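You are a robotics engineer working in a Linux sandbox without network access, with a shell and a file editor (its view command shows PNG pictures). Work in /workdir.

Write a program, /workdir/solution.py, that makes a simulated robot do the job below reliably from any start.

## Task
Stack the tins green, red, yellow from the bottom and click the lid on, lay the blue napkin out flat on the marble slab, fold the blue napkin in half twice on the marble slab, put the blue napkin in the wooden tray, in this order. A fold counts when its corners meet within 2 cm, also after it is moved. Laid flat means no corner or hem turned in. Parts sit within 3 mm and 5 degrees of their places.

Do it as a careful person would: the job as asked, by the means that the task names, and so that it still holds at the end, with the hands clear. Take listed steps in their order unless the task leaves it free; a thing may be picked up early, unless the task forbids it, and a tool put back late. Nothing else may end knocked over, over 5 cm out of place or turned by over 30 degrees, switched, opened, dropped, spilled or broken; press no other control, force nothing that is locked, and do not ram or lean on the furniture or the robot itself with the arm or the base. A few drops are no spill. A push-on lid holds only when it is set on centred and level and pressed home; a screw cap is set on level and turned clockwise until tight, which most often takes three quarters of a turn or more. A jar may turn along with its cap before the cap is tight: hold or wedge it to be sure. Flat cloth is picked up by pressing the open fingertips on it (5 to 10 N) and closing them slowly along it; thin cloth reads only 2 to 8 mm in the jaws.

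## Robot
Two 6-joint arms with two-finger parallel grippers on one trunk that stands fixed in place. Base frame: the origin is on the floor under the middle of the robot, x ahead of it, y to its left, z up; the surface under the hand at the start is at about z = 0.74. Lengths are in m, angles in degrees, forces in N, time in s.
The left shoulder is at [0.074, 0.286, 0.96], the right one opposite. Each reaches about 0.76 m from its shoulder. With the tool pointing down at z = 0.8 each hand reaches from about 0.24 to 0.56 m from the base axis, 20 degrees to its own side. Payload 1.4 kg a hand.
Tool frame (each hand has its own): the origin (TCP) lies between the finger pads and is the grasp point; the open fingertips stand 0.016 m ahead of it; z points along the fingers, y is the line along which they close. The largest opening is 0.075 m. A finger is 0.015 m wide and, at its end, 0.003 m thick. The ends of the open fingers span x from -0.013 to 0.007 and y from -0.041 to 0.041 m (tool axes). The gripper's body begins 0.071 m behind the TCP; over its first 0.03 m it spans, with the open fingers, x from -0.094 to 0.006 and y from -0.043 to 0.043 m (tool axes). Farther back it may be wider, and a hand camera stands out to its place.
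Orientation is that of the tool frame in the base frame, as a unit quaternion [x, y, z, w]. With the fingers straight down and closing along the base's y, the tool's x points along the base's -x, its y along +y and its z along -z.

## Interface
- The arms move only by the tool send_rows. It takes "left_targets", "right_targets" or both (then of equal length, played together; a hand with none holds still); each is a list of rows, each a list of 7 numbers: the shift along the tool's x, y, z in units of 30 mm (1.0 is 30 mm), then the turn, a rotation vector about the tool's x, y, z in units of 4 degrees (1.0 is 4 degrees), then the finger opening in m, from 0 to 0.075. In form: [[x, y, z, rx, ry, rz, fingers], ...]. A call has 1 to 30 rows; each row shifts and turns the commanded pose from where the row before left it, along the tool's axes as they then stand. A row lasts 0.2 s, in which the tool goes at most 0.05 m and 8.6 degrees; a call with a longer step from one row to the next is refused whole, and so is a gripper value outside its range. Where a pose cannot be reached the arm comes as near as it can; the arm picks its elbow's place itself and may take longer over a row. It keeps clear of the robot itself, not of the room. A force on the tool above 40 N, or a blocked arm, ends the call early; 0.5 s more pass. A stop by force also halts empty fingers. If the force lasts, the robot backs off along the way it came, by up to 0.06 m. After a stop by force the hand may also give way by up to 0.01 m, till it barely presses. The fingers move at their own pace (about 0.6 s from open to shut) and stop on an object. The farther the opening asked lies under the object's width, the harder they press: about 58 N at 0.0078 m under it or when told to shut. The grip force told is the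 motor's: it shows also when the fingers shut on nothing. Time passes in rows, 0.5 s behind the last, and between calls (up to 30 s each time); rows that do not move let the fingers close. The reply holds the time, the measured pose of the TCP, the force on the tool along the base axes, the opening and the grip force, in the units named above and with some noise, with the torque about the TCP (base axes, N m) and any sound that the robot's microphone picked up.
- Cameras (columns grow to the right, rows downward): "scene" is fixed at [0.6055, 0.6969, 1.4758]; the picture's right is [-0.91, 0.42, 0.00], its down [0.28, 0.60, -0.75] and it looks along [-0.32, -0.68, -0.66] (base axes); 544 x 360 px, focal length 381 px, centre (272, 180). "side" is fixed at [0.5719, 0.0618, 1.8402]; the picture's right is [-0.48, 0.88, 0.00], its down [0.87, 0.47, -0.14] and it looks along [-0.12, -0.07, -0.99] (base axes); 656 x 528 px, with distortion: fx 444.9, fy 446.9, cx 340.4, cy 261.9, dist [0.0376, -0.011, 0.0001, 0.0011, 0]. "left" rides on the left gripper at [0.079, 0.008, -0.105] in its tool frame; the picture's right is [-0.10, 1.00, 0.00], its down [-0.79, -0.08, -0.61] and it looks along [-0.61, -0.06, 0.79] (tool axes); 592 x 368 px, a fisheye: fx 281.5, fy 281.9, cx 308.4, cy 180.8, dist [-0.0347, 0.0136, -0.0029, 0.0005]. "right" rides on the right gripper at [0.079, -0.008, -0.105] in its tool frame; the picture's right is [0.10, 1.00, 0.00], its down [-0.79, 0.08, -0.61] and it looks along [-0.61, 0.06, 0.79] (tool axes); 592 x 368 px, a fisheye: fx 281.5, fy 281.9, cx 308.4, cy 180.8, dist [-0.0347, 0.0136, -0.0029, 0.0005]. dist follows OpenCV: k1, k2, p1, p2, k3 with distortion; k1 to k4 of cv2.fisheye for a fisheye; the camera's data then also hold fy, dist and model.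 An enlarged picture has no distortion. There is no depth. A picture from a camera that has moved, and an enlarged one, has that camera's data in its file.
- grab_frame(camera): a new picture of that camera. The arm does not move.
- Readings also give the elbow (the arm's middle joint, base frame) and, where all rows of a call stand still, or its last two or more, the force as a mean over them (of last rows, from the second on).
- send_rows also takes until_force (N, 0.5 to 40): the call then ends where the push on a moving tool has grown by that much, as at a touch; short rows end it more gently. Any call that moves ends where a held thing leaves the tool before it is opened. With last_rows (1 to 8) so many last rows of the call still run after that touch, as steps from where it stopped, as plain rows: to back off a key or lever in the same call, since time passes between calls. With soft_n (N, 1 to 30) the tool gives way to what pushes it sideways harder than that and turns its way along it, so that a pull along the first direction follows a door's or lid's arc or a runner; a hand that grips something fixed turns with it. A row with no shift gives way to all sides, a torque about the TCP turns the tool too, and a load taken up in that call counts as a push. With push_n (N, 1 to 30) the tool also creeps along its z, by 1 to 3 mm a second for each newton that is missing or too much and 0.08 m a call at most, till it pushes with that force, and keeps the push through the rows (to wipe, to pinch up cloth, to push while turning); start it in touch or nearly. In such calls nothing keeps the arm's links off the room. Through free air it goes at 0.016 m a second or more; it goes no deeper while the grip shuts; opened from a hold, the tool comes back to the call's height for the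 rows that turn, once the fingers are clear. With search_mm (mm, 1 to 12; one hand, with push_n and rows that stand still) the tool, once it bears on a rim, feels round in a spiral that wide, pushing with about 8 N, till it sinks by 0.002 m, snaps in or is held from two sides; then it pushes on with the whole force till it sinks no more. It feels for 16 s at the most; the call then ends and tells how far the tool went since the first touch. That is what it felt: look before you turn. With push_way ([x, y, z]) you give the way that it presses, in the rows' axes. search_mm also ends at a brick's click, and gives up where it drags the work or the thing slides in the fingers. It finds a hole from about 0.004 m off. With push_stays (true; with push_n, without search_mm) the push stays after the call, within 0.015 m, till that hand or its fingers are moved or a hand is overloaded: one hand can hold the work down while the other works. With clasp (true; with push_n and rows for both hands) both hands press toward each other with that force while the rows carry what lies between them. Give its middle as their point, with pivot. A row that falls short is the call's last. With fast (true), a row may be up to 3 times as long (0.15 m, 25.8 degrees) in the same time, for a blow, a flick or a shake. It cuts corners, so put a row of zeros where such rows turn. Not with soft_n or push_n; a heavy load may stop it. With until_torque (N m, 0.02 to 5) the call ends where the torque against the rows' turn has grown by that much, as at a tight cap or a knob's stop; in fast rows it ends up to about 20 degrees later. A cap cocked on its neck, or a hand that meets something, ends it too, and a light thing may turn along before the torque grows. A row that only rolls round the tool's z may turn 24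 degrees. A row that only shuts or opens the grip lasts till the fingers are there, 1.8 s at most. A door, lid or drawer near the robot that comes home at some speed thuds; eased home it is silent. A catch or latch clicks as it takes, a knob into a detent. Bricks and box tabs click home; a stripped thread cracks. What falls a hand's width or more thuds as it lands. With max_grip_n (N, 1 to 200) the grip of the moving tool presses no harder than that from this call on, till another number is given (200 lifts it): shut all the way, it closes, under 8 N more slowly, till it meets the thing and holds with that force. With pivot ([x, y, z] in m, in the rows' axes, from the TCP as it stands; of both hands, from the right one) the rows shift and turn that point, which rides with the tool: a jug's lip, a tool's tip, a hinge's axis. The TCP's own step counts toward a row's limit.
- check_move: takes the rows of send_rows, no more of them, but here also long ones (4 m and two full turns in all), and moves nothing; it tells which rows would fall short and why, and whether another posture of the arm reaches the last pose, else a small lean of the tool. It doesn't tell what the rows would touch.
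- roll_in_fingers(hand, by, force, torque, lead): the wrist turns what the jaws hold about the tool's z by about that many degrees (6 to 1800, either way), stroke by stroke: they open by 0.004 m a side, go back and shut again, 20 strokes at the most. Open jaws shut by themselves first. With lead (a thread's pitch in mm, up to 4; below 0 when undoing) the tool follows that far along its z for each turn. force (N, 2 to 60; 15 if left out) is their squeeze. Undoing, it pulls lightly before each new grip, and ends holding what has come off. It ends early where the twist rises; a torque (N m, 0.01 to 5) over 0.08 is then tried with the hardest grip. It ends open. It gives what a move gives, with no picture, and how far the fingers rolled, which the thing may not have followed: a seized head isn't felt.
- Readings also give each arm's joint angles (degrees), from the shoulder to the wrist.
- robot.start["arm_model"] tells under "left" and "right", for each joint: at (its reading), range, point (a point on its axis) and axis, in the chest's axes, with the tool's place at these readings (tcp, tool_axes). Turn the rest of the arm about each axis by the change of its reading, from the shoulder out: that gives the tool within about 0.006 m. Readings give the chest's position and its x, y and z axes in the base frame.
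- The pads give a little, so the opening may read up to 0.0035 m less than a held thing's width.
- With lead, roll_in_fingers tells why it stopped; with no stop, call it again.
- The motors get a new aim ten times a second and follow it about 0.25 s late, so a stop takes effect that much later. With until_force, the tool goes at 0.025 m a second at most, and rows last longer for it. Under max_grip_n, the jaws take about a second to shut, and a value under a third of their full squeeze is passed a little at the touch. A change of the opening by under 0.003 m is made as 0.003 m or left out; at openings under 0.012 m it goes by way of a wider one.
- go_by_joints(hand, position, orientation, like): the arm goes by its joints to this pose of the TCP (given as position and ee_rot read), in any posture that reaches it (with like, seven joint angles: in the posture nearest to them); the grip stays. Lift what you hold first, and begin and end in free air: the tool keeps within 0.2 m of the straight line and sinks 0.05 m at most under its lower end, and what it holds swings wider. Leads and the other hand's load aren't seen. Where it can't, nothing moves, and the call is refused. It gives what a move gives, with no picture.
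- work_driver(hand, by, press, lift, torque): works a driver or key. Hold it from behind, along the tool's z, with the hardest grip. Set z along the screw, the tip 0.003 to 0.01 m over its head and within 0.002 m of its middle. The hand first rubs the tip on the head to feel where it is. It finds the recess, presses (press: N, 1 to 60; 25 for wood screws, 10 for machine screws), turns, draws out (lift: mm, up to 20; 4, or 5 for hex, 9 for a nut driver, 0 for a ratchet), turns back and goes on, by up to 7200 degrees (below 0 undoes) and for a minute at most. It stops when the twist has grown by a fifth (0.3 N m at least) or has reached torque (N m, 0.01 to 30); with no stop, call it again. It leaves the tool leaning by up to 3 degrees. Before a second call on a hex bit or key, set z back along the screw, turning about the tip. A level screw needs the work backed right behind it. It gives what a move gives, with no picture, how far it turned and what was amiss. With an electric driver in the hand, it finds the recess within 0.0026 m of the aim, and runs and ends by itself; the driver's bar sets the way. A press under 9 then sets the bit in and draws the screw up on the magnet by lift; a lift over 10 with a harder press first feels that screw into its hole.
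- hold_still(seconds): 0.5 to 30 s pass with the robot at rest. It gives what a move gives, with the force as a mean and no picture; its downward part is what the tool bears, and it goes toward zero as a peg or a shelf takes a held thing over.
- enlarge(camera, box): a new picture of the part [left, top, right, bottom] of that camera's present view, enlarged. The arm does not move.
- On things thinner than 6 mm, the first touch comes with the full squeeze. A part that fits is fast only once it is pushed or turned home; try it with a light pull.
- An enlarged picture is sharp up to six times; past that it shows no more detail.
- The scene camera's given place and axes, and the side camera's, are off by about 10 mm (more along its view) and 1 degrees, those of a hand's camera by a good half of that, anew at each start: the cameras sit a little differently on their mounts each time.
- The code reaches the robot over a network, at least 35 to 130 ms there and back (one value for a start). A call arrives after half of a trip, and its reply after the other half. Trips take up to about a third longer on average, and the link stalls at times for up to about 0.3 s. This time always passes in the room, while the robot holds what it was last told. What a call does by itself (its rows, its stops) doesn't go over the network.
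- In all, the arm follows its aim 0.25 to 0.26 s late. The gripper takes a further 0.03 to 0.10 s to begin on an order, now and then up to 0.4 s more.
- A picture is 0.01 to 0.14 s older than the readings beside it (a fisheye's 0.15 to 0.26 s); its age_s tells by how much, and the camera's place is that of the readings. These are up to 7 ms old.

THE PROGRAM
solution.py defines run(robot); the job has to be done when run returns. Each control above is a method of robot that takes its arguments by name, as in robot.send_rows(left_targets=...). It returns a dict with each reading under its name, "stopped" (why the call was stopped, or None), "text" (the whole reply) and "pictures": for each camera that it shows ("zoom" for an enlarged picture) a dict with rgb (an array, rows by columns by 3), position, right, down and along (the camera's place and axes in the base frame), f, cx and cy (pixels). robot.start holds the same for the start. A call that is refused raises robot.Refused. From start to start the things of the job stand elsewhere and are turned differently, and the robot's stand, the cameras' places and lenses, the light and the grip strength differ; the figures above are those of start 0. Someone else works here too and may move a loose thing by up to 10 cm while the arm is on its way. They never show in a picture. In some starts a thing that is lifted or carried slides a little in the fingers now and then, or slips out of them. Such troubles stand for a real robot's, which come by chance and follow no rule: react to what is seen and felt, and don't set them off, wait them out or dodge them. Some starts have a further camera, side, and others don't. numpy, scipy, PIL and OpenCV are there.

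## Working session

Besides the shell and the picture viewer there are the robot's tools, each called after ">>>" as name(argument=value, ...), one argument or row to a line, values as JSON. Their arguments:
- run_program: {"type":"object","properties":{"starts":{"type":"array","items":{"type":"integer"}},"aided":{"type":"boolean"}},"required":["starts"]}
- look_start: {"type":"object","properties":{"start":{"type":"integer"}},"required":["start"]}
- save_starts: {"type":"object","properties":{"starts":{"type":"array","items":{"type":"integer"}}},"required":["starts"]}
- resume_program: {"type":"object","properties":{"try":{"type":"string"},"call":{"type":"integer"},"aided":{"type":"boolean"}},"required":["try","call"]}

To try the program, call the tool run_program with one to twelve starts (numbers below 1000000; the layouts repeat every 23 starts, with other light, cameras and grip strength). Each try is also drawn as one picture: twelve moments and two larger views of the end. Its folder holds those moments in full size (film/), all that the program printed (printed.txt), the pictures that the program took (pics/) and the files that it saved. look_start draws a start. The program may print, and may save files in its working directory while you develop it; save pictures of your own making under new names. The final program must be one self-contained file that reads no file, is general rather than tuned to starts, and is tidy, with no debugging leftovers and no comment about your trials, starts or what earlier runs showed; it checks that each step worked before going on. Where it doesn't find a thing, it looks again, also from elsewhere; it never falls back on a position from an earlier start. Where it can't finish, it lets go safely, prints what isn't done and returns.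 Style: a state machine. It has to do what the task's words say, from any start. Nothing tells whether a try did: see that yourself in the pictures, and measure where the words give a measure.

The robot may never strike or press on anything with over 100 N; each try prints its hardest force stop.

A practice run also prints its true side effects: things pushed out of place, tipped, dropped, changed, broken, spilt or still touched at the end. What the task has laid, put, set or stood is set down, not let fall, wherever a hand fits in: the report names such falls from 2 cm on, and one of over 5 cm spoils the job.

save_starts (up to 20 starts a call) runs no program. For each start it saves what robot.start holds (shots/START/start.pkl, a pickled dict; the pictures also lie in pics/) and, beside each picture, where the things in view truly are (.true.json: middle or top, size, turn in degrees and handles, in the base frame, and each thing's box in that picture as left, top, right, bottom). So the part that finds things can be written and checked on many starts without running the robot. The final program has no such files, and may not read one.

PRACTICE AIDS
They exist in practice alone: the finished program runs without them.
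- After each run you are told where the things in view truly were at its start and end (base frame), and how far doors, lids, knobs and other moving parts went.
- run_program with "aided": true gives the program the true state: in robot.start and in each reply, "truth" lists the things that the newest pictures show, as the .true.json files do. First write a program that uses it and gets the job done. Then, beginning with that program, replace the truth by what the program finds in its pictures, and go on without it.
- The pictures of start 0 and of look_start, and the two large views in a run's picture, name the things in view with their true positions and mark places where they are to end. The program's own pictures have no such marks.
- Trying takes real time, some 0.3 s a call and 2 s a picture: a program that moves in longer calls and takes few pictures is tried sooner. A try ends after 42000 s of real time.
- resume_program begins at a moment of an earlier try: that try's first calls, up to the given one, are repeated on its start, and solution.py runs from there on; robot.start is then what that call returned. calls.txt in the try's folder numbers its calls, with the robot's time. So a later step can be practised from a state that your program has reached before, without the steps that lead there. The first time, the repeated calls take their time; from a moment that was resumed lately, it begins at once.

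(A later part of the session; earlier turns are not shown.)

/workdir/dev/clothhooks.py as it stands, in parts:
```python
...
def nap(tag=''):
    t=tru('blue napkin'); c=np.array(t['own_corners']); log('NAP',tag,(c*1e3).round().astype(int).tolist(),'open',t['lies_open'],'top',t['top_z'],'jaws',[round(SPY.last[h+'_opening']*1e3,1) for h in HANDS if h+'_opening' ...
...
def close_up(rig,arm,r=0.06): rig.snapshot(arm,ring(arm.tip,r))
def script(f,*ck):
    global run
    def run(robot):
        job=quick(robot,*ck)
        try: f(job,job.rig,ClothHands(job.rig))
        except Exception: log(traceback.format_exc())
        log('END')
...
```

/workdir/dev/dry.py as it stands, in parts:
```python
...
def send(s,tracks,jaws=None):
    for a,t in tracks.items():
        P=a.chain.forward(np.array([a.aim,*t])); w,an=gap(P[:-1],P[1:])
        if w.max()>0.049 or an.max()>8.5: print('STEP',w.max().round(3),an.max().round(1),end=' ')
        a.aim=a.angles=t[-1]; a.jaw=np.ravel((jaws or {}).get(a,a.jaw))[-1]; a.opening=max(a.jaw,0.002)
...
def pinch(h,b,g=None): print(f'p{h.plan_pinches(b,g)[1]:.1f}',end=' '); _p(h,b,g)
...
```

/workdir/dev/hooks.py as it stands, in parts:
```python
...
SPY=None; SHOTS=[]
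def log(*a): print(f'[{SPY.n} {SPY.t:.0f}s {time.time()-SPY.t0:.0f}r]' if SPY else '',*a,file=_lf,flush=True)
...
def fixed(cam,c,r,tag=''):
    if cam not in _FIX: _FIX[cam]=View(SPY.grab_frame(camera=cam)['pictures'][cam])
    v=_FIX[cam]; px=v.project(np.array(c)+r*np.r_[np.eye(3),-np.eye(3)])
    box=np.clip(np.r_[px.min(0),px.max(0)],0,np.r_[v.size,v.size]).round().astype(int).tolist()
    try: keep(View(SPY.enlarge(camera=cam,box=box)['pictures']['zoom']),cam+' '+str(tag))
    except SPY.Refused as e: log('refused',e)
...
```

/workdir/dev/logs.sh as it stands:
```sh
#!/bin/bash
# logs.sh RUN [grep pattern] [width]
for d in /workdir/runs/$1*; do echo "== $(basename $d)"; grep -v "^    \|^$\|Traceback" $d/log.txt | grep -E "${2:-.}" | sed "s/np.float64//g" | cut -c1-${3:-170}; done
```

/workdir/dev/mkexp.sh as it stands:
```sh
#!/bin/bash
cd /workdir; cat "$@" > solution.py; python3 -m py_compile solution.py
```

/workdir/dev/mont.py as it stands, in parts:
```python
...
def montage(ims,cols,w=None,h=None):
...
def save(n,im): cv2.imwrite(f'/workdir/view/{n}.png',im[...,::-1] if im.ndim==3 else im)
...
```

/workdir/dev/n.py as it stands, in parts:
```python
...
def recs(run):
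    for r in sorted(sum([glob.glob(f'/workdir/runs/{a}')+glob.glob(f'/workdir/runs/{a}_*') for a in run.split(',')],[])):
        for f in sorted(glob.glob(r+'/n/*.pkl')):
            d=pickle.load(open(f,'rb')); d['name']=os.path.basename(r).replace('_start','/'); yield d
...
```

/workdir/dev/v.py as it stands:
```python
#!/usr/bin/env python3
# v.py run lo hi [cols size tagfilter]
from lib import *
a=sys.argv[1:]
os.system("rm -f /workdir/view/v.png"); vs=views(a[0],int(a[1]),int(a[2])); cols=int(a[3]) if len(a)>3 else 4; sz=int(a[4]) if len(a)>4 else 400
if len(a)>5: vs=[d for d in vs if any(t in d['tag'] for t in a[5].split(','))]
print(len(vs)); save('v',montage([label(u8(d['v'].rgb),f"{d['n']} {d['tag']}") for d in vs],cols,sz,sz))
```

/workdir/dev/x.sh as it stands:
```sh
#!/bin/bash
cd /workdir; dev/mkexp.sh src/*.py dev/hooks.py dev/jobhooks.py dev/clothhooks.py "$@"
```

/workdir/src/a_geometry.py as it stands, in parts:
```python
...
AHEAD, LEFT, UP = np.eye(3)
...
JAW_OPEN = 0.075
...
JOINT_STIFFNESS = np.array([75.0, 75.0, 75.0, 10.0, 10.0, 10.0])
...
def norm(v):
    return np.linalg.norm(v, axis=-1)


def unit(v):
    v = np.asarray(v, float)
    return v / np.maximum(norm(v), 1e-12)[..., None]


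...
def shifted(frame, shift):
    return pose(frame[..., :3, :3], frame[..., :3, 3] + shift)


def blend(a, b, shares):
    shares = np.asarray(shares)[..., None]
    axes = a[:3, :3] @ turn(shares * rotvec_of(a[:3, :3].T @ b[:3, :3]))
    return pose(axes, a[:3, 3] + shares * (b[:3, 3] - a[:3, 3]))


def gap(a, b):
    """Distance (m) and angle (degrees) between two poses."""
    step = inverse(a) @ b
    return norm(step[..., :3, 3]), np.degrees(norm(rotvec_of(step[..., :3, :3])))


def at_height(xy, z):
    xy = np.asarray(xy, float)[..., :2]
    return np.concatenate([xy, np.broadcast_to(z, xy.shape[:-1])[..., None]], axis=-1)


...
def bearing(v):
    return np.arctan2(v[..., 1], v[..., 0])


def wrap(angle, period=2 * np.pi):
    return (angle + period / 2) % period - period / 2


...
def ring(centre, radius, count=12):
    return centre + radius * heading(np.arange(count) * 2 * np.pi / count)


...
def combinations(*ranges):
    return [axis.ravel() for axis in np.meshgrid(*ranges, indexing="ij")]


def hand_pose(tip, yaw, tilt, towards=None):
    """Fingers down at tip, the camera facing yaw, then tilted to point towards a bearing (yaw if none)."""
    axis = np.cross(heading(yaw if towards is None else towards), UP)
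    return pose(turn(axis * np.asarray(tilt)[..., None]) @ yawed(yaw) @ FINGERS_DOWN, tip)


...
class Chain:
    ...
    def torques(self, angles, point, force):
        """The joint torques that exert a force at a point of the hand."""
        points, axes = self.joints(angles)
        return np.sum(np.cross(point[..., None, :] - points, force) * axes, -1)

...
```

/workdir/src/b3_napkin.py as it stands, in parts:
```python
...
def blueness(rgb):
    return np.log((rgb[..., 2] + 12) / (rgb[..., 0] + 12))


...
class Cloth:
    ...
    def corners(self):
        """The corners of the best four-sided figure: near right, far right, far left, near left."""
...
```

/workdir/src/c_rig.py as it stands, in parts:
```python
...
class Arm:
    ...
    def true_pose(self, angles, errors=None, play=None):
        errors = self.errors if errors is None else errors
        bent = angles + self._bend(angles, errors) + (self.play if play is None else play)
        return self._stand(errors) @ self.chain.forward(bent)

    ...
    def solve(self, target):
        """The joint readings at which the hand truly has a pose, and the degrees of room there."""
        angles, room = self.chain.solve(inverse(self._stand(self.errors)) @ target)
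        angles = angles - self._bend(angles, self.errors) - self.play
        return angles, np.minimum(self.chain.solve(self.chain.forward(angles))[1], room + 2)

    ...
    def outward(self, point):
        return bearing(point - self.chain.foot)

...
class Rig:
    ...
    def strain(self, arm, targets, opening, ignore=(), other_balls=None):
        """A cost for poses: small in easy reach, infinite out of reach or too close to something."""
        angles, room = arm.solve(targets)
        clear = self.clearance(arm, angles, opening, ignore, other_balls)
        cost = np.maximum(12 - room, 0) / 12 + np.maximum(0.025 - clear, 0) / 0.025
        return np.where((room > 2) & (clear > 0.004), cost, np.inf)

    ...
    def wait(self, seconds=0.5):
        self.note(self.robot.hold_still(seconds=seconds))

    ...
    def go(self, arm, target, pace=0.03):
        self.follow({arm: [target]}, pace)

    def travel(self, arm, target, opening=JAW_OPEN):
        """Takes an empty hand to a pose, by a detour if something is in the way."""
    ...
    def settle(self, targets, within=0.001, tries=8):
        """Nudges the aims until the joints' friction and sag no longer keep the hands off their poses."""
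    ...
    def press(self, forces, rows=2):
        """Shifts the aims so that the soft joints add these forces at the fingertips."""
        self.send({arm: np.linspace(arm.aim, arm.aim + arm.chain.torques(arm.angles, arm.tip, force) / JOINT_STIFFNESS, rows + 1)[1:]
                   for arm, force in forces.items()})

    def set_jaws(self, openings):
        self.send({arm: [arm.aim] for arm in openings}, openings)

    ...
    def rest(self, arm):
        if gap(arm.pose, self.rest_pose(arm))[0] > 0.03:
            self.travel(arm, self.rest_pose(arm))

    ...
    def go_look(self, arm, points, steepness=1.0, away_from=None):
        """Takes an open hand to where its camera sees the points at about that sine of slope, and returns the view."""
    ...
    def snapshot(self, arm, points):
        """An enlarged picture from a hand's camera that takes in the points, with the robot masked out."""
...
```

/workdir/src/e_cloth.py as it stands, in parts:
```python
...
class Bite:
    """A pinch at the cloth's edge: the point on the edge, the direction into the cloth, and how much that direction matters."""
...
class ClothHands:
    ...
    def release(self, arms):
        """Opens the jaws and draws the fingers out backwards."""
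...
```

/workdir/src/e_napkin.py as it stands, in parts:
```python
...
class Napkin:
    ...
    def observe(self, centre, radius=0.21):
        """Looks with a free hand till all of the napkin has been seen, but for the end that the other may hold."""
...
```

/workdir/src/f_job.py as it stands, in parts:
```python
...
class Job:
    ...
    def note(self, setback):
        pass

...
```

View /workdir/view/v.png

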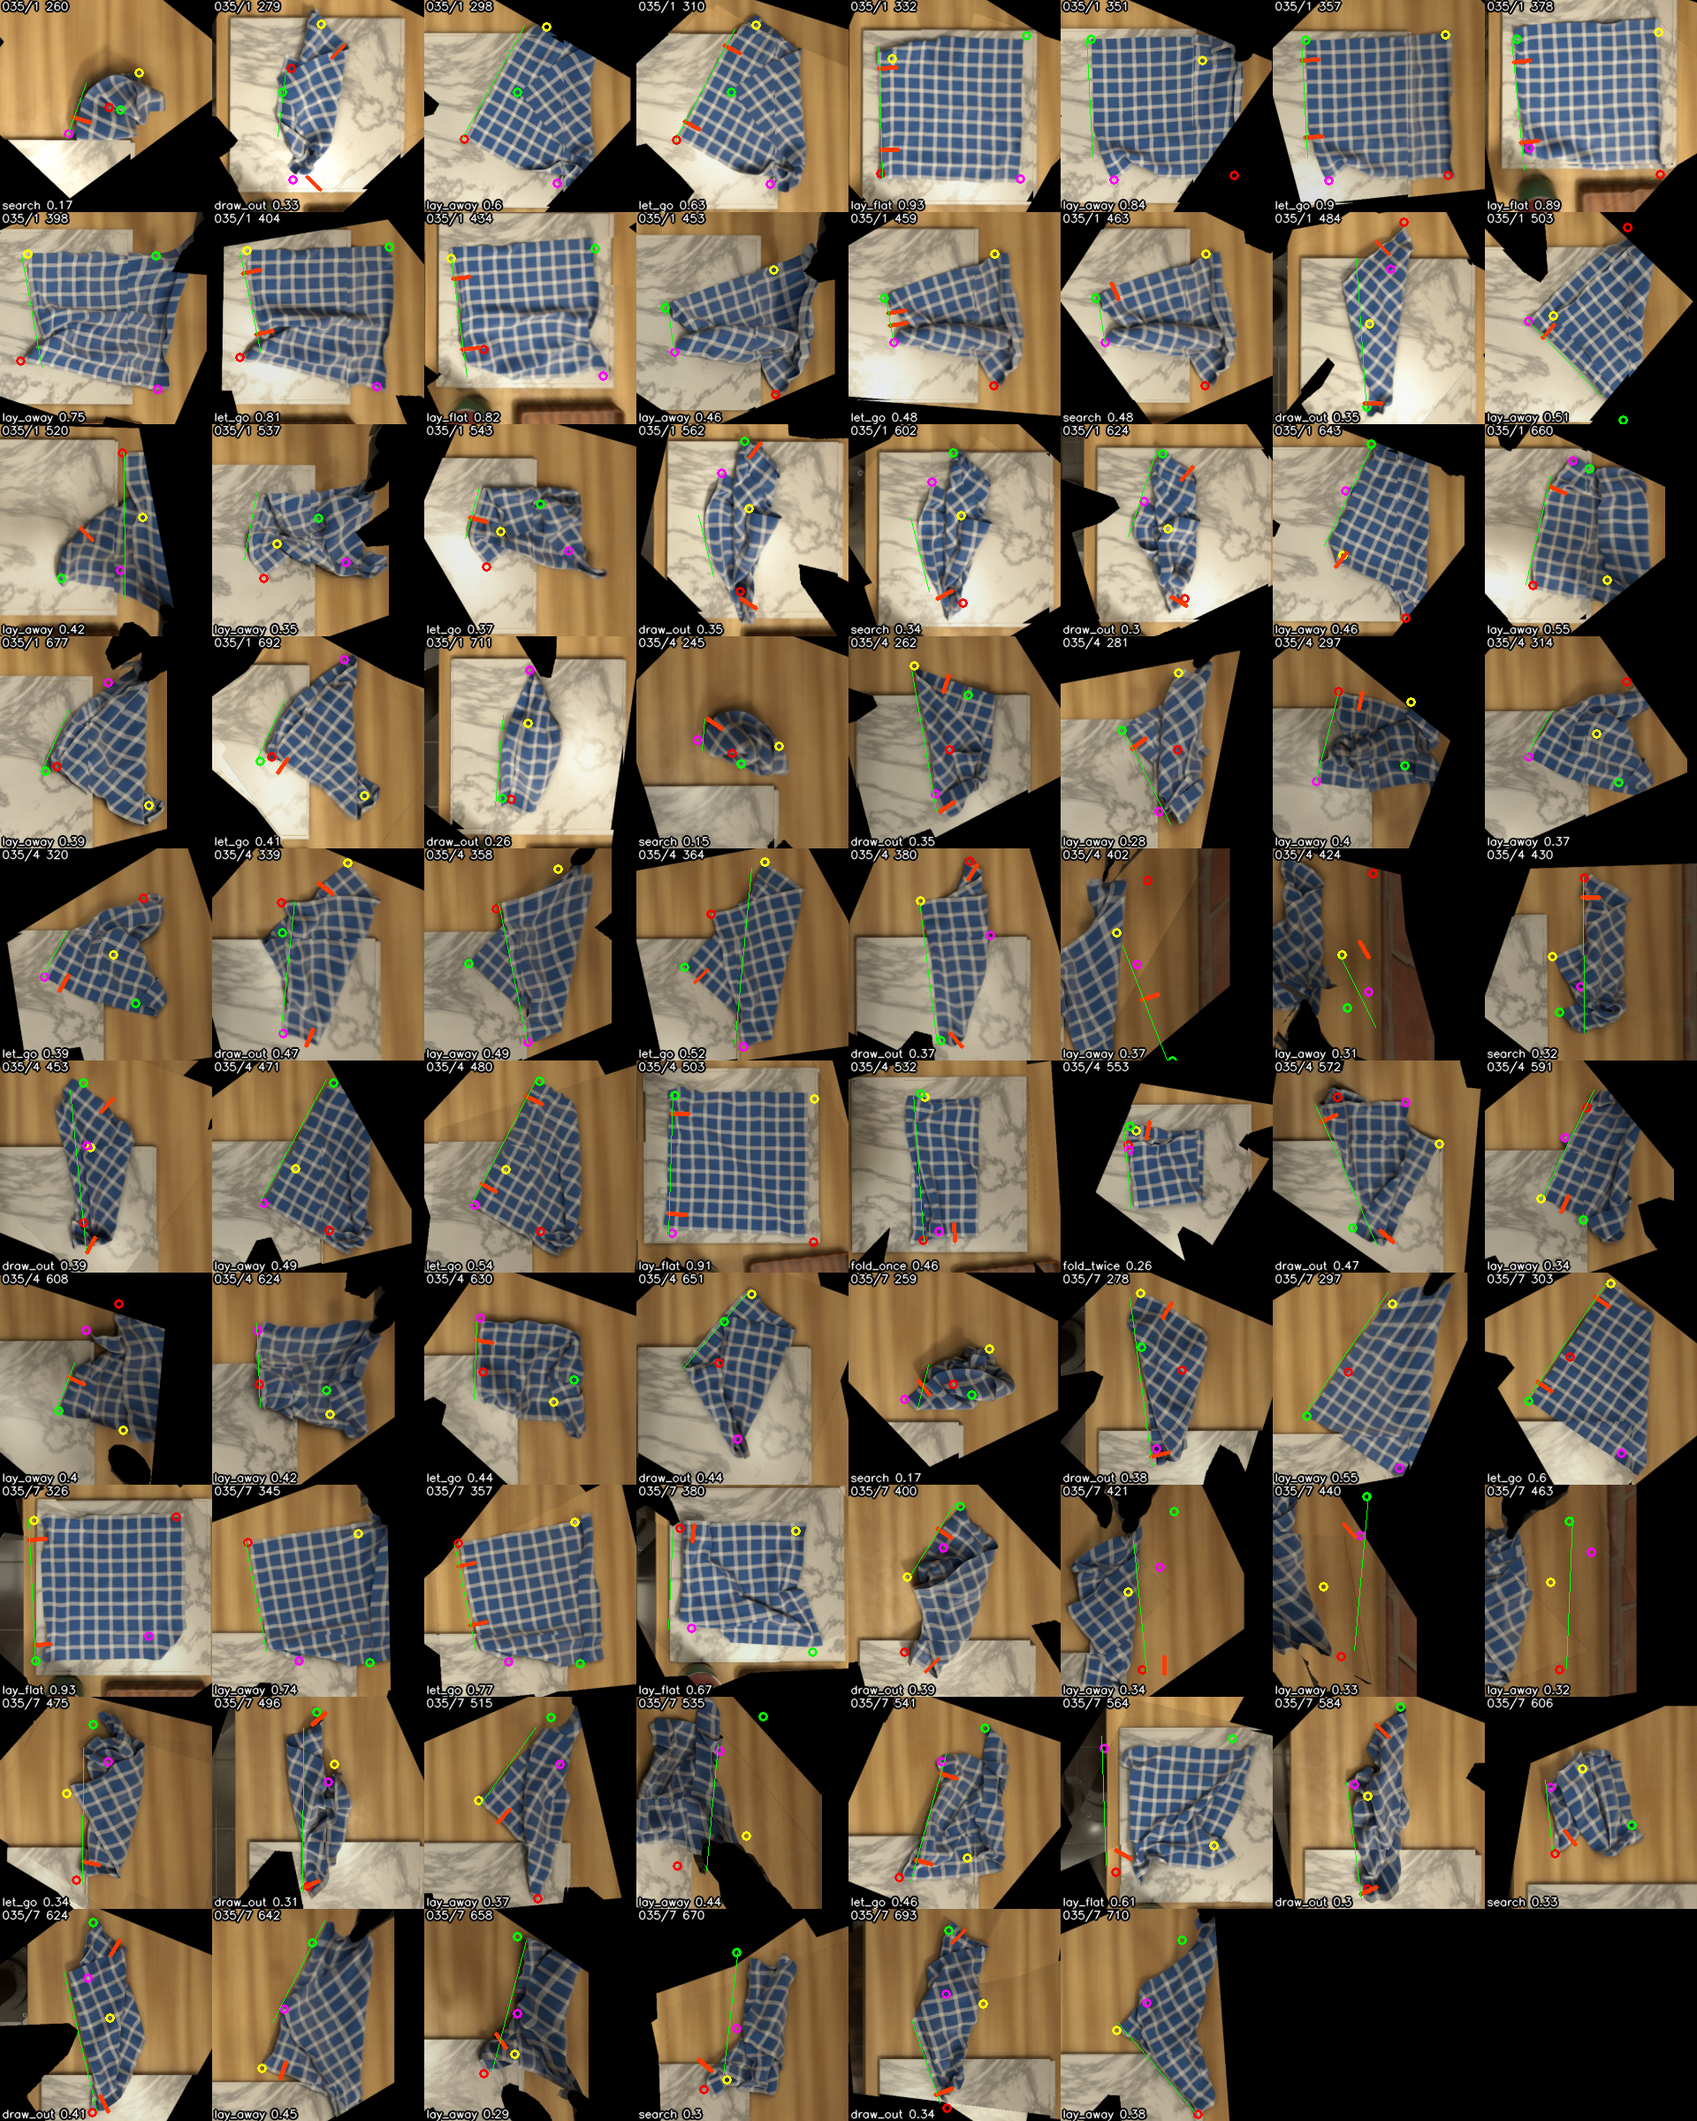

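```bash
cd /workdir && cat > exp/s1.py <<'EOF'
def slide(hands, arm, way, force=5, pace=0.012, pics=None):
    rig=hands.rig
    across=np.cross(UP,unit(way[1]-way[0]))
    rolls, tilts = np.radians(combinations(np.arange(-112, 113, 8), np.arange(-42, 46, 6)))
    yaws = arm.outward(way[0]) + rolls
    poses = hand_pose(np.array(way)[:,None], yaws, tilts)
    costs = rig.strain(arm, poses, JAW_OPEN).sum(0)+rig.strain(arm, shifted(poses,0.035*UP), JAW_OPEN).sum(0) + 3*wrap(yaws+np.pi/2-bearing(across),np.pi)**2 + tilts**2
    k=costs.argmin(); poses=poses[:,k]; log('slide',arm.name,costs.min(),np.degrees([yaws[k],tilts[k]]))
    rig.travel(arm, shifted(poses[0],0.035*UP))
    rig.go(arm, shifted(poses[0],0.006*UP),0.015)
    rig.settle({arm:shifted(poses[0],0.006*UP)},0.0015,2)
    rig.press({arm:-force*UP},3)
    for a,b in zip(poses,poses[1:]):
        n=int(np.ceil(gap(a,b)[0]/pace))
        ang=arm.solve(blend(a,b,np.arange(0,n+1)/n))[0]
        tips=arm.true_pose(ang)[:,:3,3]
        tr=ang+arm.chain.torques(ang,tips,-force*UP)/JOINT_STIFFNESS
        rig.send({arm:(tr-tr[0]+arm.aim)[1:]})
        log('  at',((arm.tip-b[:3,3])*1e3).round(),arm.force,gap(arm.pose,b)[1])
        if pics is not None: fixed('scene',pics,0.13); nap()
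    rig.go(arm, shifted(arm.pose,0.05*UP),0.015)
EOF
cat > exp/s2.py <<'EOF'
def f(job,rig,hands):
    n=job.napkin; c=n.cloth.centre; s=rig.slab.centre; nap()
    rig.rest(rig.right)
    p=at_height(c+[0.03,0.02,0],s[2])
    fixed('scene',s+[0.15,0.13,0],0.13)
    slide(hands,rig.left,[p,p+0.12*AHEAD,p],pics=s+[0.17,0.13,0])
    n.observe(s,0.23); nap()
script(f,'035_start7',326,326)
EOF
dev/x.sh exp/s1.py exp/s2.py
```

```text
(no output)
```

>>> resume_program(
  try="035_start7",
  call=326,
  aided=true,
)

```text
start 7: the program ran to its end; ended at 486 s after 18 calls; force stops 0; side effects: none; picture: runs/036_start7/film.png
truly, at the start (base frame, m): green tiffin tin middle [0.336, 0.523, 0.763], turned 39.0 degrees; red tiffin tin middle [0.386, 0.044, 0.763], turned -122.0 degrees; yellow tiffin tin middle [0.346, 0.654, 0.763], turned -77.0 degrees; tiffin lid middle [0.442, -0.085, 0.754], turned 172.0 degrees; blue napkin middle [0.638, 0.003, 0.763], its own corners [[0.634, 0.024, 0.741], [0.712, -0.054, 0.741], [0.673, 0.046, 0.741], [0.528, 0.056, 0.742]], 17% lying open; marble slab top [0.46, 0.29, 0.75], turned -90.0 degrees; lunch tray top [0.53, 0.602, 0.745], turned -90.0 degrees; wooden tray middle [0.53, 0.602, 0.751], turned -90.0 degrees
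truly, at the end (base frame, m): green tiffin tin middle [0.336, 0.522, 0.763], turned 40.0 degrees; red tiffin tin middle [0.335, 0.523, 0.803], turned -49.0 degrees; yellow tiffin tin middle [0.335, 0.523, 0.843], turned -78.0 degrees; tiffin lid middle [0.335, 0.523, 0.874], turned -117.0 degrees; blue napkin middle [0.46, 0.289, 0.754], its own corners [[0.626, 0.161, 0.751], [0.321, 0.132, 0.751], [0.309, 0.439, 0.751], [0.541, 0.383, 0.751]], 86% lying open; marble slab top [0.46, 0.29, 0.75], turned -90.0 degrees; lunch tray top [0.53, 0.602, 0.745], turned -90.0 degrees
```

```bash
cd /workdir; dev/logs.sh 036; cd dev; python3 v.py 036 0 9999 4 400 | tail -1
```

```text
== 036_start7
10:38:32
[326 463s 0r] NAP  [[593, 132, 751], [284, 139, 751], [286, 445, 751], [532, 391, 751]] open 0.93 top 0.764 jaws [74.8, 75.1]
[328 463s 1r] slide left 0.045051780668707415 [ 1.1396 12.    ]
[334 473s 20r]   at [-17.  -3.   2.] [-12.    0.1   4.6] 2.7910202038456804
[335 473s 21r] NAP  [[691, 130, 741], [382, 140, 751], [384, 446, 751], [629, 391, 751]] open 0.93 top 0.761 jaws []
[336 476s 32r]   at [10. -5.  4.] [7.8 0.9 3.1] 1.0788284239063486
[337 476s 32r] NAP  [[628, 156, 751], [322, 132, 751], [310, 439, 751], [547, 384, 751]] open 0.87 top 0.773 jaws []
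[344 486s 43r]   seen f 2 share 0.9 hem [0.314] open 0.86
[344 486s 43r] NAP  [[626, 161, 751], [321, 132, 751], [309, 439, 751], [541, 383, 751]] open 0.86 top 0.776 jaws []
[344 486s 43r] END
5
```

View /workdir/view/v.png

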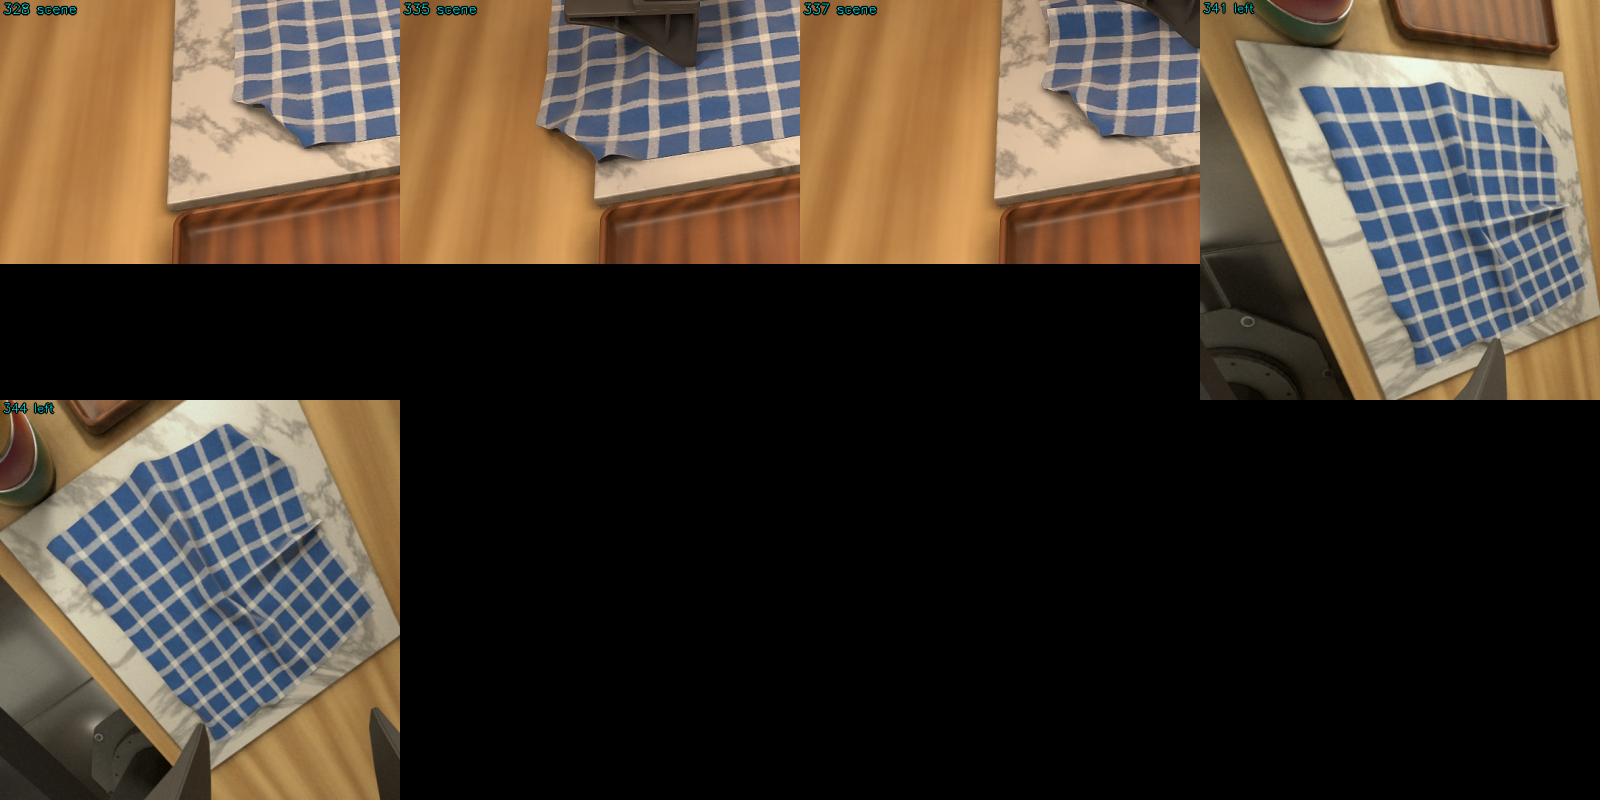

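```bash
cd /workdir && cat > exp/s2.py <<'EOF'
def f(job,rig,hands):
    n=job.napkin; c=n.cloth.centre; s=rig.slab.centre; nap()
    rig.rest(rig.right)
    p=at_height(c+[0.0,0.0,0],s[2])
    slide(hands,rig.left,[p,p+0.165*AHEAD],pics=s+[0.19,0.13,0])
    q=at_height(c+[0.02,0.0,0],s[2])
    slide(hands,rig.left,[q,q-0.07*AHEAD,q-0.12*AHEAD,q-0.18*AHEAD],pics=s+[0.17,0.13,0])
    n.observe(s,0.23); nap()
script(f,'035_start7',326,326)
EOF
dev/x.sh exp/s1.py exp/s2.py
```

```text
(no output)
```

>>> resume_program(
  try="035_start7",
  call=326,
  aided=true,
)

```text
start 7: the program ran to its end; ended at 496 s after 27 calls; force stops 0; side effects: none; picture: runs/037_start7/film.png
truly, at the start (base frame, m): green tiffin tin middle [0.336, 0.523, 0.763], turned 39.0 degrees; red tiffin tin middle [0.386, 0.044, 0.763], turned -122.0 degrees; yellow tiffin tin middle [0.346, 0.654, 0.763], turned -77.0 degrees; tiffin lid middle [0.442, -0.085, 0.754], turned 172.0 degrees; blue napkin middle [0.638, 0.003, 0.763], its own corners [[0.634, 0.024, 0.741], [0.712, -0.054, 0.741], [0.673, 0.046, 0.741], [0.528, 0.056, 0.742]], 17% lying open; marble slab top [0.46, 0.29, 0.75], turned -90.0 degrees; lunch tray top [0.53, 0.602, 0.745], turned -90.0 degrees; wooden tray middle [0.53, 0.602, 0.751], turned -90.0 degrees
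truly, at the end (base frame, m): green tiffin tin middle [0.336, 0.522, 0.763], turned 40.0 degrees; red tiffin tin middle [0.335, 0.523, 0.803], turned -49.0 degrees; yellow tiffin tin middle [0.335, 0.523, 0.843], turned -78.0 degrees; tiffin lid middle [0.335, 0.523, 0.874], turned -117.0 degrees; blue napkin middle [0.425, 0.275, 0.751], its own corners [[0.571, 0.107, 0.751], [0.263, 0.131, 0.742], [0.279, 0.441, 0.751], [0.593, 0.413, 0.751]], 97% lying open; marble slab top [0.46, 0.29, 0.75], turned -90.0 degrees; lunch tray top [0.53, 0.602, 0.745], turned -90.0 degrees
```

```bash
cd /workdir; dev/logs.sh 037; cd dev; python3 v.py 037 0 9999 5 330 | tail -1
```

```text
== 037_start7
10:40:48
[326 463s 0r] NAP  [[593, 132, 751], [284, 139, 751], [286, 445, 751], [532, 391, 751]] open 0.93 top 0.764 jaws [74.8, 75.1]
[326 463s 0r] slide left 0.10160310035179257 [-1.7836 18.    ]
[332 474s 32r]   at [-16.  -4.   3.] [-9.4  0.8  5.3] 2.9612355077645742
[334 474s 34r] NAP  [[726, 123, 741], [427, 138, 751], [434, 441, 751], [670, 383, 741]] open 0.9 top 0.764 jaws []
[335 476s 38r] slide left 0.046488841146110106 [ -1.6945 -12.    ]
[341 483s 59r]   at [15. -2.  4.] [8.7 0.1 3.3] 2.2182720672797953
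[342 483s 61r] NAP  [[680, 111, 741], [370, 132, 751], [386, 441, 751], [645, 375, 741]] open 0.95 top 0.76 jaws []
[343 485s 70r]   at [17. -1.  4.] [4.4 0.6 7.6] 2.0745777145078814
[344 485s 71r] NAP  [[632, 107, 751], [321, 133, 751], [340, 441, 751], [654, 413, 748]] open 0.97 top 0.76 jaws []
[345 487s 80r]   at [19. -2.  4.] [5.  1.  8.3] 2.1712970097951514
[346 487s 82r] NAP  [[573, 106, 751], [264, 132, 741], [281, 440, 751], [595, 413, 751]] open 0.96 top 0.76 jaws []
[353 496s 95r]   seen f 2 share 1.0 hem [0.316] open 0.97
[353 496s 95r] NAP  [[571, 107, 751], [263, 131, 742], [279, 441, 751], [593, 413, 751]] open 0.97 top 0.76 jaws []
[353 496s 95r] END
6
```

View /workdir/view/v.png

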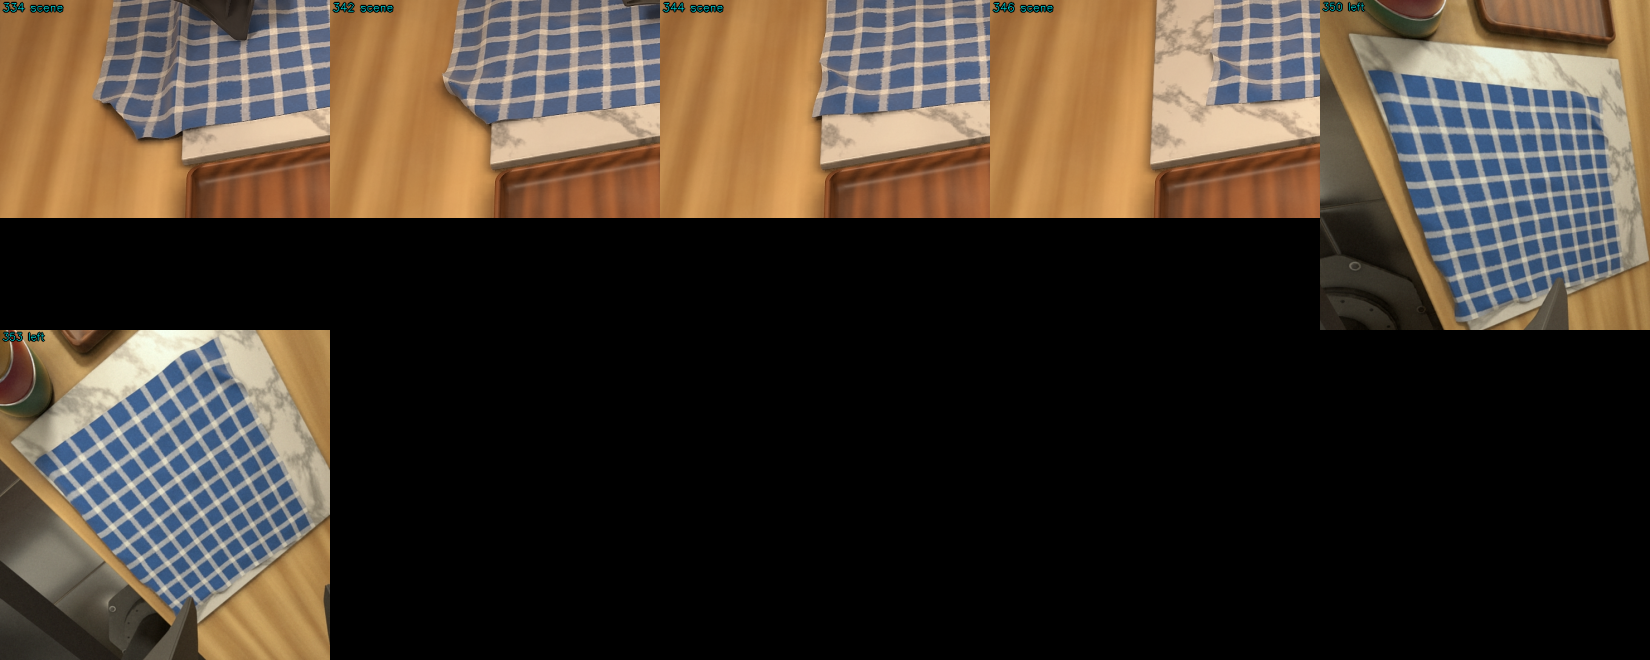

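```bash
cd /workdir && cat > exp/s2.py <<'EOF'
def f(job,rig,hands):
    n=job.napkin; c=n.cloth.centre; s=rig.slab.centre; nap()
    rig.rest(rig.right); arm=rig.left
    nr,fr,fl,nl=n.cloth.corners()
    for share,grip in ((0.15,200),(0.5,12),(0.85,4)):
        e=nr+share*(fr-nr)
        rig.note(SPY.send_rows(left_targets=[[0,0,0.001,0,0,0,arm.jaw]],max_grip_n=grip))
        try: hands.pinch({arm:Bite(e,LEFT)})
        except Setback as x: log(x); continue
        log('grip',grip,arm.opening,arm.squeeze)
        p=arm.pose; rig.go(arm,shifted(p,0.025*UP),0.01); fixed('scene',e,0.05,'held'); close_up(rig,arm,0.04); rig.wait(5); rig.go(arm,shifted(p,0.004*UP),0.01)
        hands.release([arm]); rig.set_jaws({arm:0.075}); rig.snapshot(arm,ring(e,0.06)); nap()
    rig.rest(arm); fixed('scene',(nr+fr)/2,0.15)
    rig.go_look(rig.right,np.array([nr,fr,(nr+fr)/2+0.05*LEFT]),0.5)
script(f,'035_start7',326,326)
EOF
dev/x.sh exp/s1.py exp/s2.py
```

```text
(no output)
```

>>> resume_program(
  try="035_start7",
  call=326,
  aided=true,
)

```text
start 7: the program ran to its end; ended at 573 s after 72 calls; force stops 0; side effects: none; picture: runs/038_start7/film.png
truly, at the start (base frame, m): green tiffin tin middle [0.336, 0.523, 0.763], turned 39.0 degrees; red tiffin tin middle [0.386, 0.044, 0.763], turned -122.0 degrees; yellow tiffin tin middle [0.346, 0.654, 0.763], turned -77.0 degrees; tiffin lid middle [0.442, -0.085, 0.754], turned 172.0 degrees; blue napkin middle [0.638, 0.003, 0.763], its own corners [[0.634, 0.024, 0.741], [0.712, -0.054, 0.741], [0.673, 0.046, 0.741], [0.528, 0.056, 0.742]], 17% lying open; marble slab top [0.46, 0.29, 0.75], turned -90.0 degrees; lunch tray top [0.53, 0.602, 0.745], turned -90.0 degrees; wooden tray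 middle [0.53, 0.602, 0.751], turned -90.0 degrees
truly, at the end (base frame, m): green tiffin tin middle [0.336, 0.522, 0.763], turned 40.0 degrees; red tiffin tin middle [0.335, 0.523, 0.803], turned -49.0 degrees; yellow tiffin tin middle [0.335, 0.523, 0.843], turned -78.0 degrees; tiffin lid middle [0.335, 0.523, 0.874], turned -117.0 degrees; blue napkin middle [0.435, 0.258, 0.752], its own corners [[0.58, 0.097, 0.748], [0.274, 0.114, 0.753], [0.291, 0.425, 0.751], [0.534, 0.355, 0.751]], 93% lying open; marble slab top [0.46, 0.29, 0.75], turned -90.0 degrees; lunch tray top [0.53, 0.602, 0.745], turned -90.0 degrees; wooden tray middle [0.53, 0.602, 0.751], turned -90.0 degrees
```

```bash
cd /workdir; dev/logs.sh 038; cd dev; python3 v.py 038 0 9999 4 430 | tail -1
```

```text
== 038_start7
10:43:36
[326 463s 0r] NAP  [[593, 132, 751], [284, 139, 751], [286, 445, 751], [532, 391, 751]] open 0.93 top 0.764 jaws [74.8, 75.1]
[337 483s 61r]   drawn 0.038 9 [('left', 0.0017, [-2.0, 2.0, 4.0])]
[337 483s 61r] grip 200 0.0017 54.9
[349 498s 100r] NAP  [[588, 123, 751], [279, 128, 752], [279, 434, 751], [525, 388, 751]] open 0.94 top 0.764 jaws []
[360 520s 165r]   drawn 0.038 9 [('left', 0.002, [-1.0, -0.0, 4.0])]
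[360 520s 165r] grip 12 0.002 31.8
[371 535s 218r] NAP  [[582, 103, 750], [276, 114, 753], [282, 424, 753], [526, 369, 751]] open 0.94 top 0.764 jaws []
[382 550s 269r]   drawn 0.038 9 [('left', 0.002, [-1.0, 1.0, 3.0])]
[382 550s 269r] grip 4 0.002 7.0
[393 565s 317r] NAP  [[580, 97, 748], [274, 114, 753], [291, 425, 751], [534, 355, 751]] open 0.93 top 0.764 jaws []
[398 572s 324r] END
11
```

View /workdir/view/v.png

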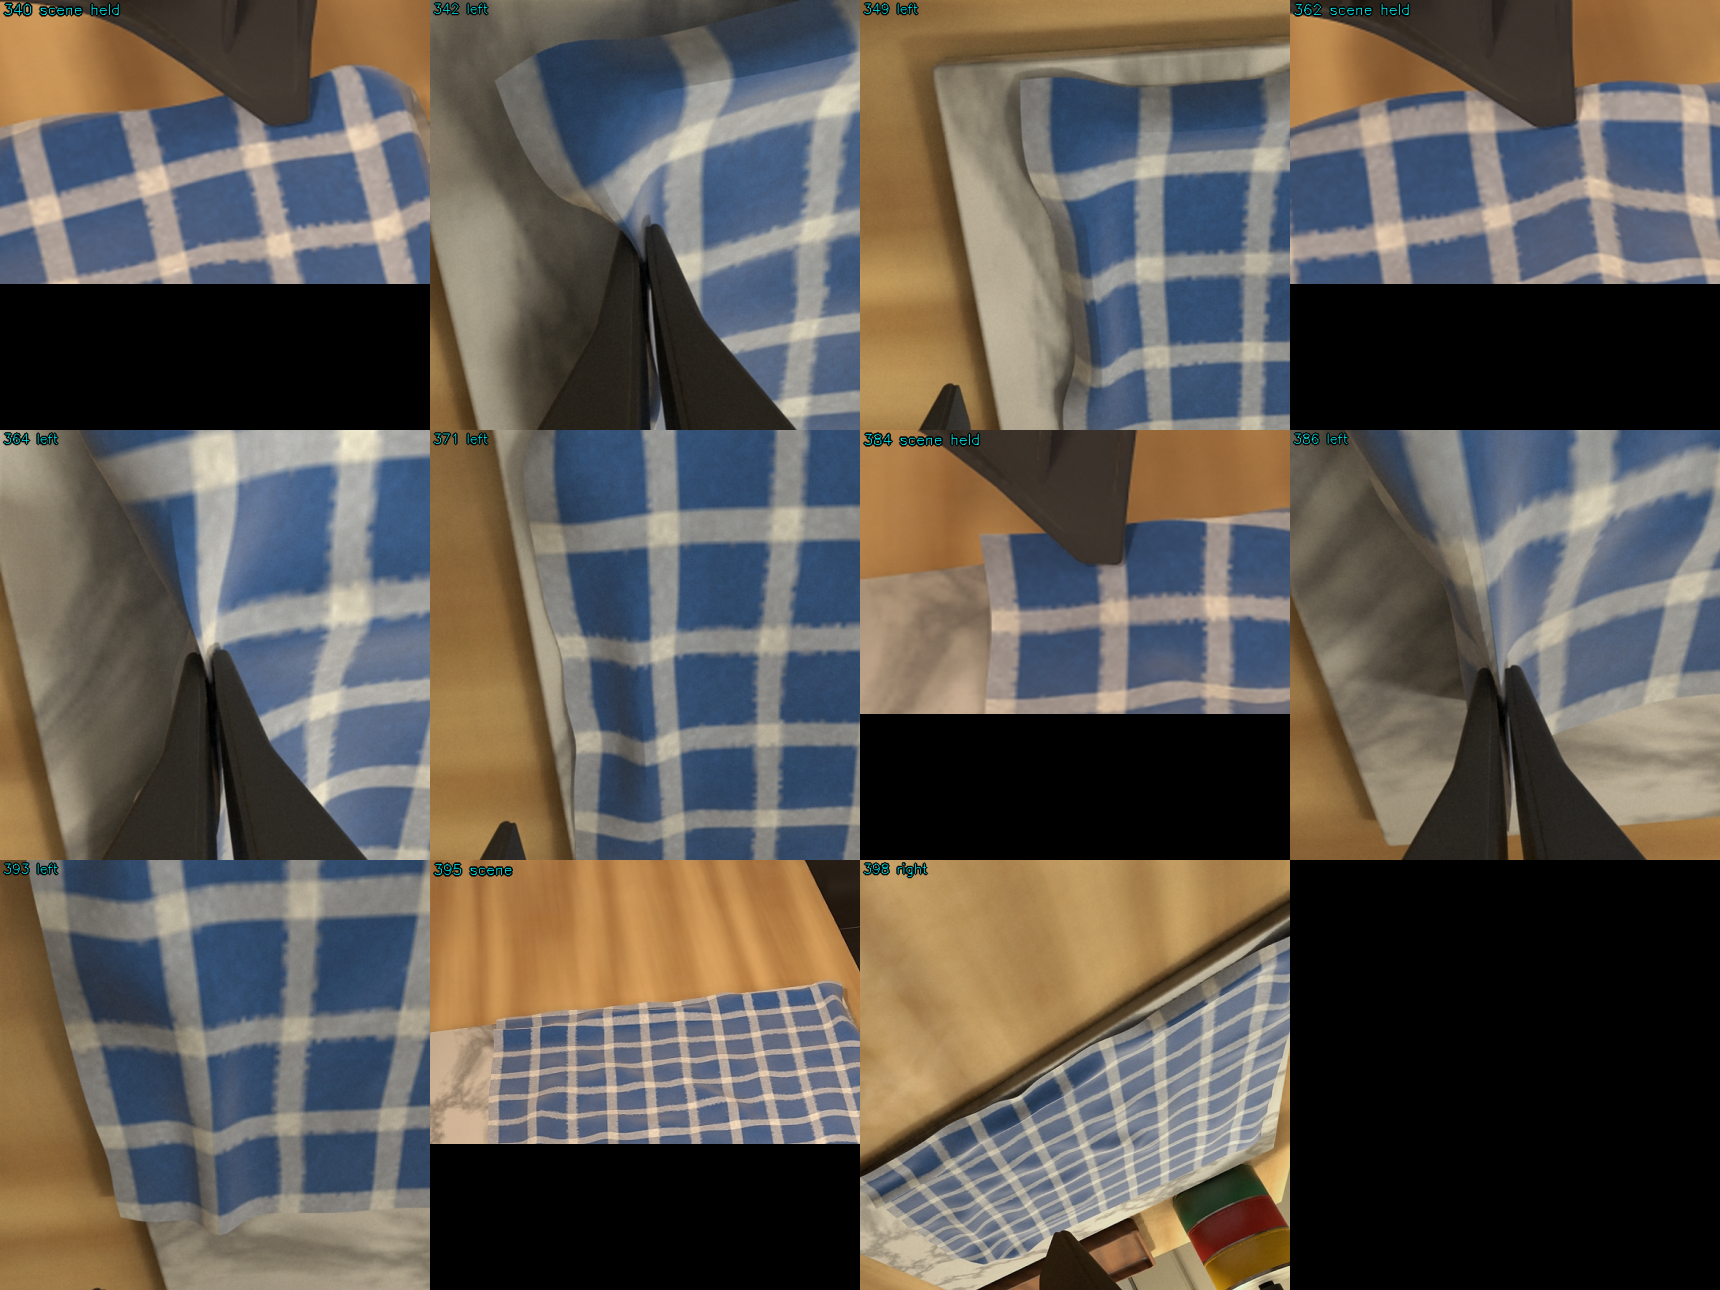

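```bash
cd /workdir/dev && cat > /tmp/a.py <<'EOF'
import sys; sys.path.insert(0,'/workdir/dev')
from n import *
k=0
for d in recs('032,033,035'):
    im=cv2.imdecode(d['im'],1).astype(np.float32); b=blueness(im)>0.28; r,c=np.nonzero(b); h=(len(im)-1)/2000
    e=np.array([c.mean(),r.mean()])/1000+d['centre'][:2]-h-d['c'][:2]; k+=1
    if norm(e)>0.015: print(d['name'],d['n'],e)
print(k)
EOF
python3 /tmp/a.py; ls /workdir/runs | tr '\n' ' '; du -sh /workdir/runs; df -h /workdir | tail -1
```

```text
033/17 440 [-0.0088 -0.0123]
033/4 480 [ 0.0241 -0.0638]
035/1 279 [-0.0115 -0.0347]
035/1 378 [-0.0116 -0.0344]
035/1 434 [-0.0115 -0.0298]
035/1 692 [ 0.011  -0.0174]
035/11 249 [-0.0347 -0.091 ]
035/11 353 [-0.0275  0.0183]
035/11 374 [-0.0065  0.024 ]
035/11 493 [-0.0195 -0.0201]
035/11 522 [ 0.0039 -0.0145]
035/11 545 [-0.0361  0.0145]
035/11 568 [-0.0064 -0.0148]
035/11 592 [-0.0419 -0.0037]
035/11 644 [-0.0435 -0.0009]
035/17 376 [-0.1009  0.0324]
035/17 415 [ 0.0175 -0.0006]
035/20 430 [ 0.0021 -0.0222]
035/20 578 [-0.0098 -0.0123]
035/20 599 [-0.0087 -0.0153]
035/20 627 [-0.0153 -0.0137]
035/20 650 [-0.0023 -0.0153]
035/20 704 [-0.026  -0.0255]
035/20 733 [-0.007  -0.0343]
035/4 245 [-0.0143 -0.0066]
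035/4 402 [-0.1663  0.0742]
035/4 424 [-0.1955 -0.0455]
035/4 453 [-0.0235 -0.0182]
035/4 503 [-0.0173 -0.0114]
035/4 532 [-0.0279  0.0067]
035/4 651 [-0.0015 -0.0218]
035/7 380 [ 0.0177 -0.0147]
035/7 421 [-0.1346  0.0352]
035/7 440 [-0.2177 -0.0664]
035/7 463 [-0.2082  0.0226]
035/7 475 [ 0.0027 -0.0179]
035/7 535 [-0.1389 -0.0636]
035/7 564 [0.0483 0.0225]
035/7 670 [0.019  0.0199]
035/7 693 [-0.0066 -0.0202]
236
003_start0 004_start1 004_start13 004_start16 005_start1 006_start1 007_start1 008_start1 009_start1 009_start2 009_start6 010_start17 010_start7 011_start1 011_start17 011_start7 012_start0 012_start10 012_start13 012_start17 012_start2 012_start20 012_start4 012_start7 013_start0 013_start11 013_start13 013_start16 013_start20 013_start4 014_start1 014_start7 015_start1 015_start11 015_start17 015_start20 015_start4 015_start7 016_start1 017_start1 018_start1 019_start1 020_start1 021_start1 022_start1 023_start1 024_start1 025_start1 026_start1 027_start1 028_start1 029_start1 030_start1 031_start1 032_start1 032_start11 032_start17 032_start20 032_start4 032_start7 033_start1 033_start11 033_start17 033_start20 033_start4 033_start7 034_start1 035_start1 035_start11 035_start17 035_start20 035_start4 035_start7 036_start7 037_start7 038_start7 9.3G	/workdir/runs
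/dev/vda        252G   11G   71G  14% /
```

```bash
cd /workdir/dev && cat > /tmp/a.py <<'EOF'
import sys; sys.path.insert(0,'/workdir/dev')
from n import *
L=[]
for d in recs('035'):
    if (d['name'],d['n']) in [('035/4',402),('035/7',440),('035/7',564),('035/11',249)]:
        im=cv2.imdecode(d['im'],1); print(im.shape,d['centre'],d['c'],d['outline'].mean(0),d['true'].mean(0),d['slab'])
        for p in d['outline']: cv2.circle(im,tuple(((p-d['centre'])[:2]*1000+300).astype(int).tolist()),1,(255,0,0),-1)
        L.append(im)
save('v',montage(L,4,400,400))
EOF
python3 /tmp/a.py
```

```text
(601, 601, 3) [ 0.39   -0.02    0.7741] [0.4212 0.0582 0.7443] [0.4212 0.0641 0.7446] [0.3702 0.0038 0.7433] {'centre': array([0.3629, 0.232 , 0.7491]), 'yaw': np.float64(0.0031368180075385076), 'side': 0.37}
(601, 601, 3) [0.44   0.02   0.7943] [ 0.6145 -0.0238  0.7397] [ 0.6205 -0.0367  0.7403] [ 0.553  -0.011   0.7593] {'centre': array([0.36  , 0.1377, 0.7493]), 'yaw': np.float64(-0.004619137762590064), 'side': 0.37}
(601, 601, 3) [0.4963 0.02   0.7948] [0.7099 0.0426 0.7398] [0.7162 0.0419 0.7398] [ 0.6485 -0.0169  0.7593] {'centre': array([0.4613, 0.2884, 0.7498]), 'yaw': np.float64(-0.0016335632703569183), 'side': 0.37}
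(601, 601, 3) [0.4613 0.2884 0.7498] [0.4127 0.2632 0.7498] [0.4105 0.2701 0.7498] [0.4235 0.2832 0.7513] {'centre': array([0.4613, 0.2884, 0.7498]), 'yaw': np.float64(-0.0016335632703569183), 'side': 0.37}
```

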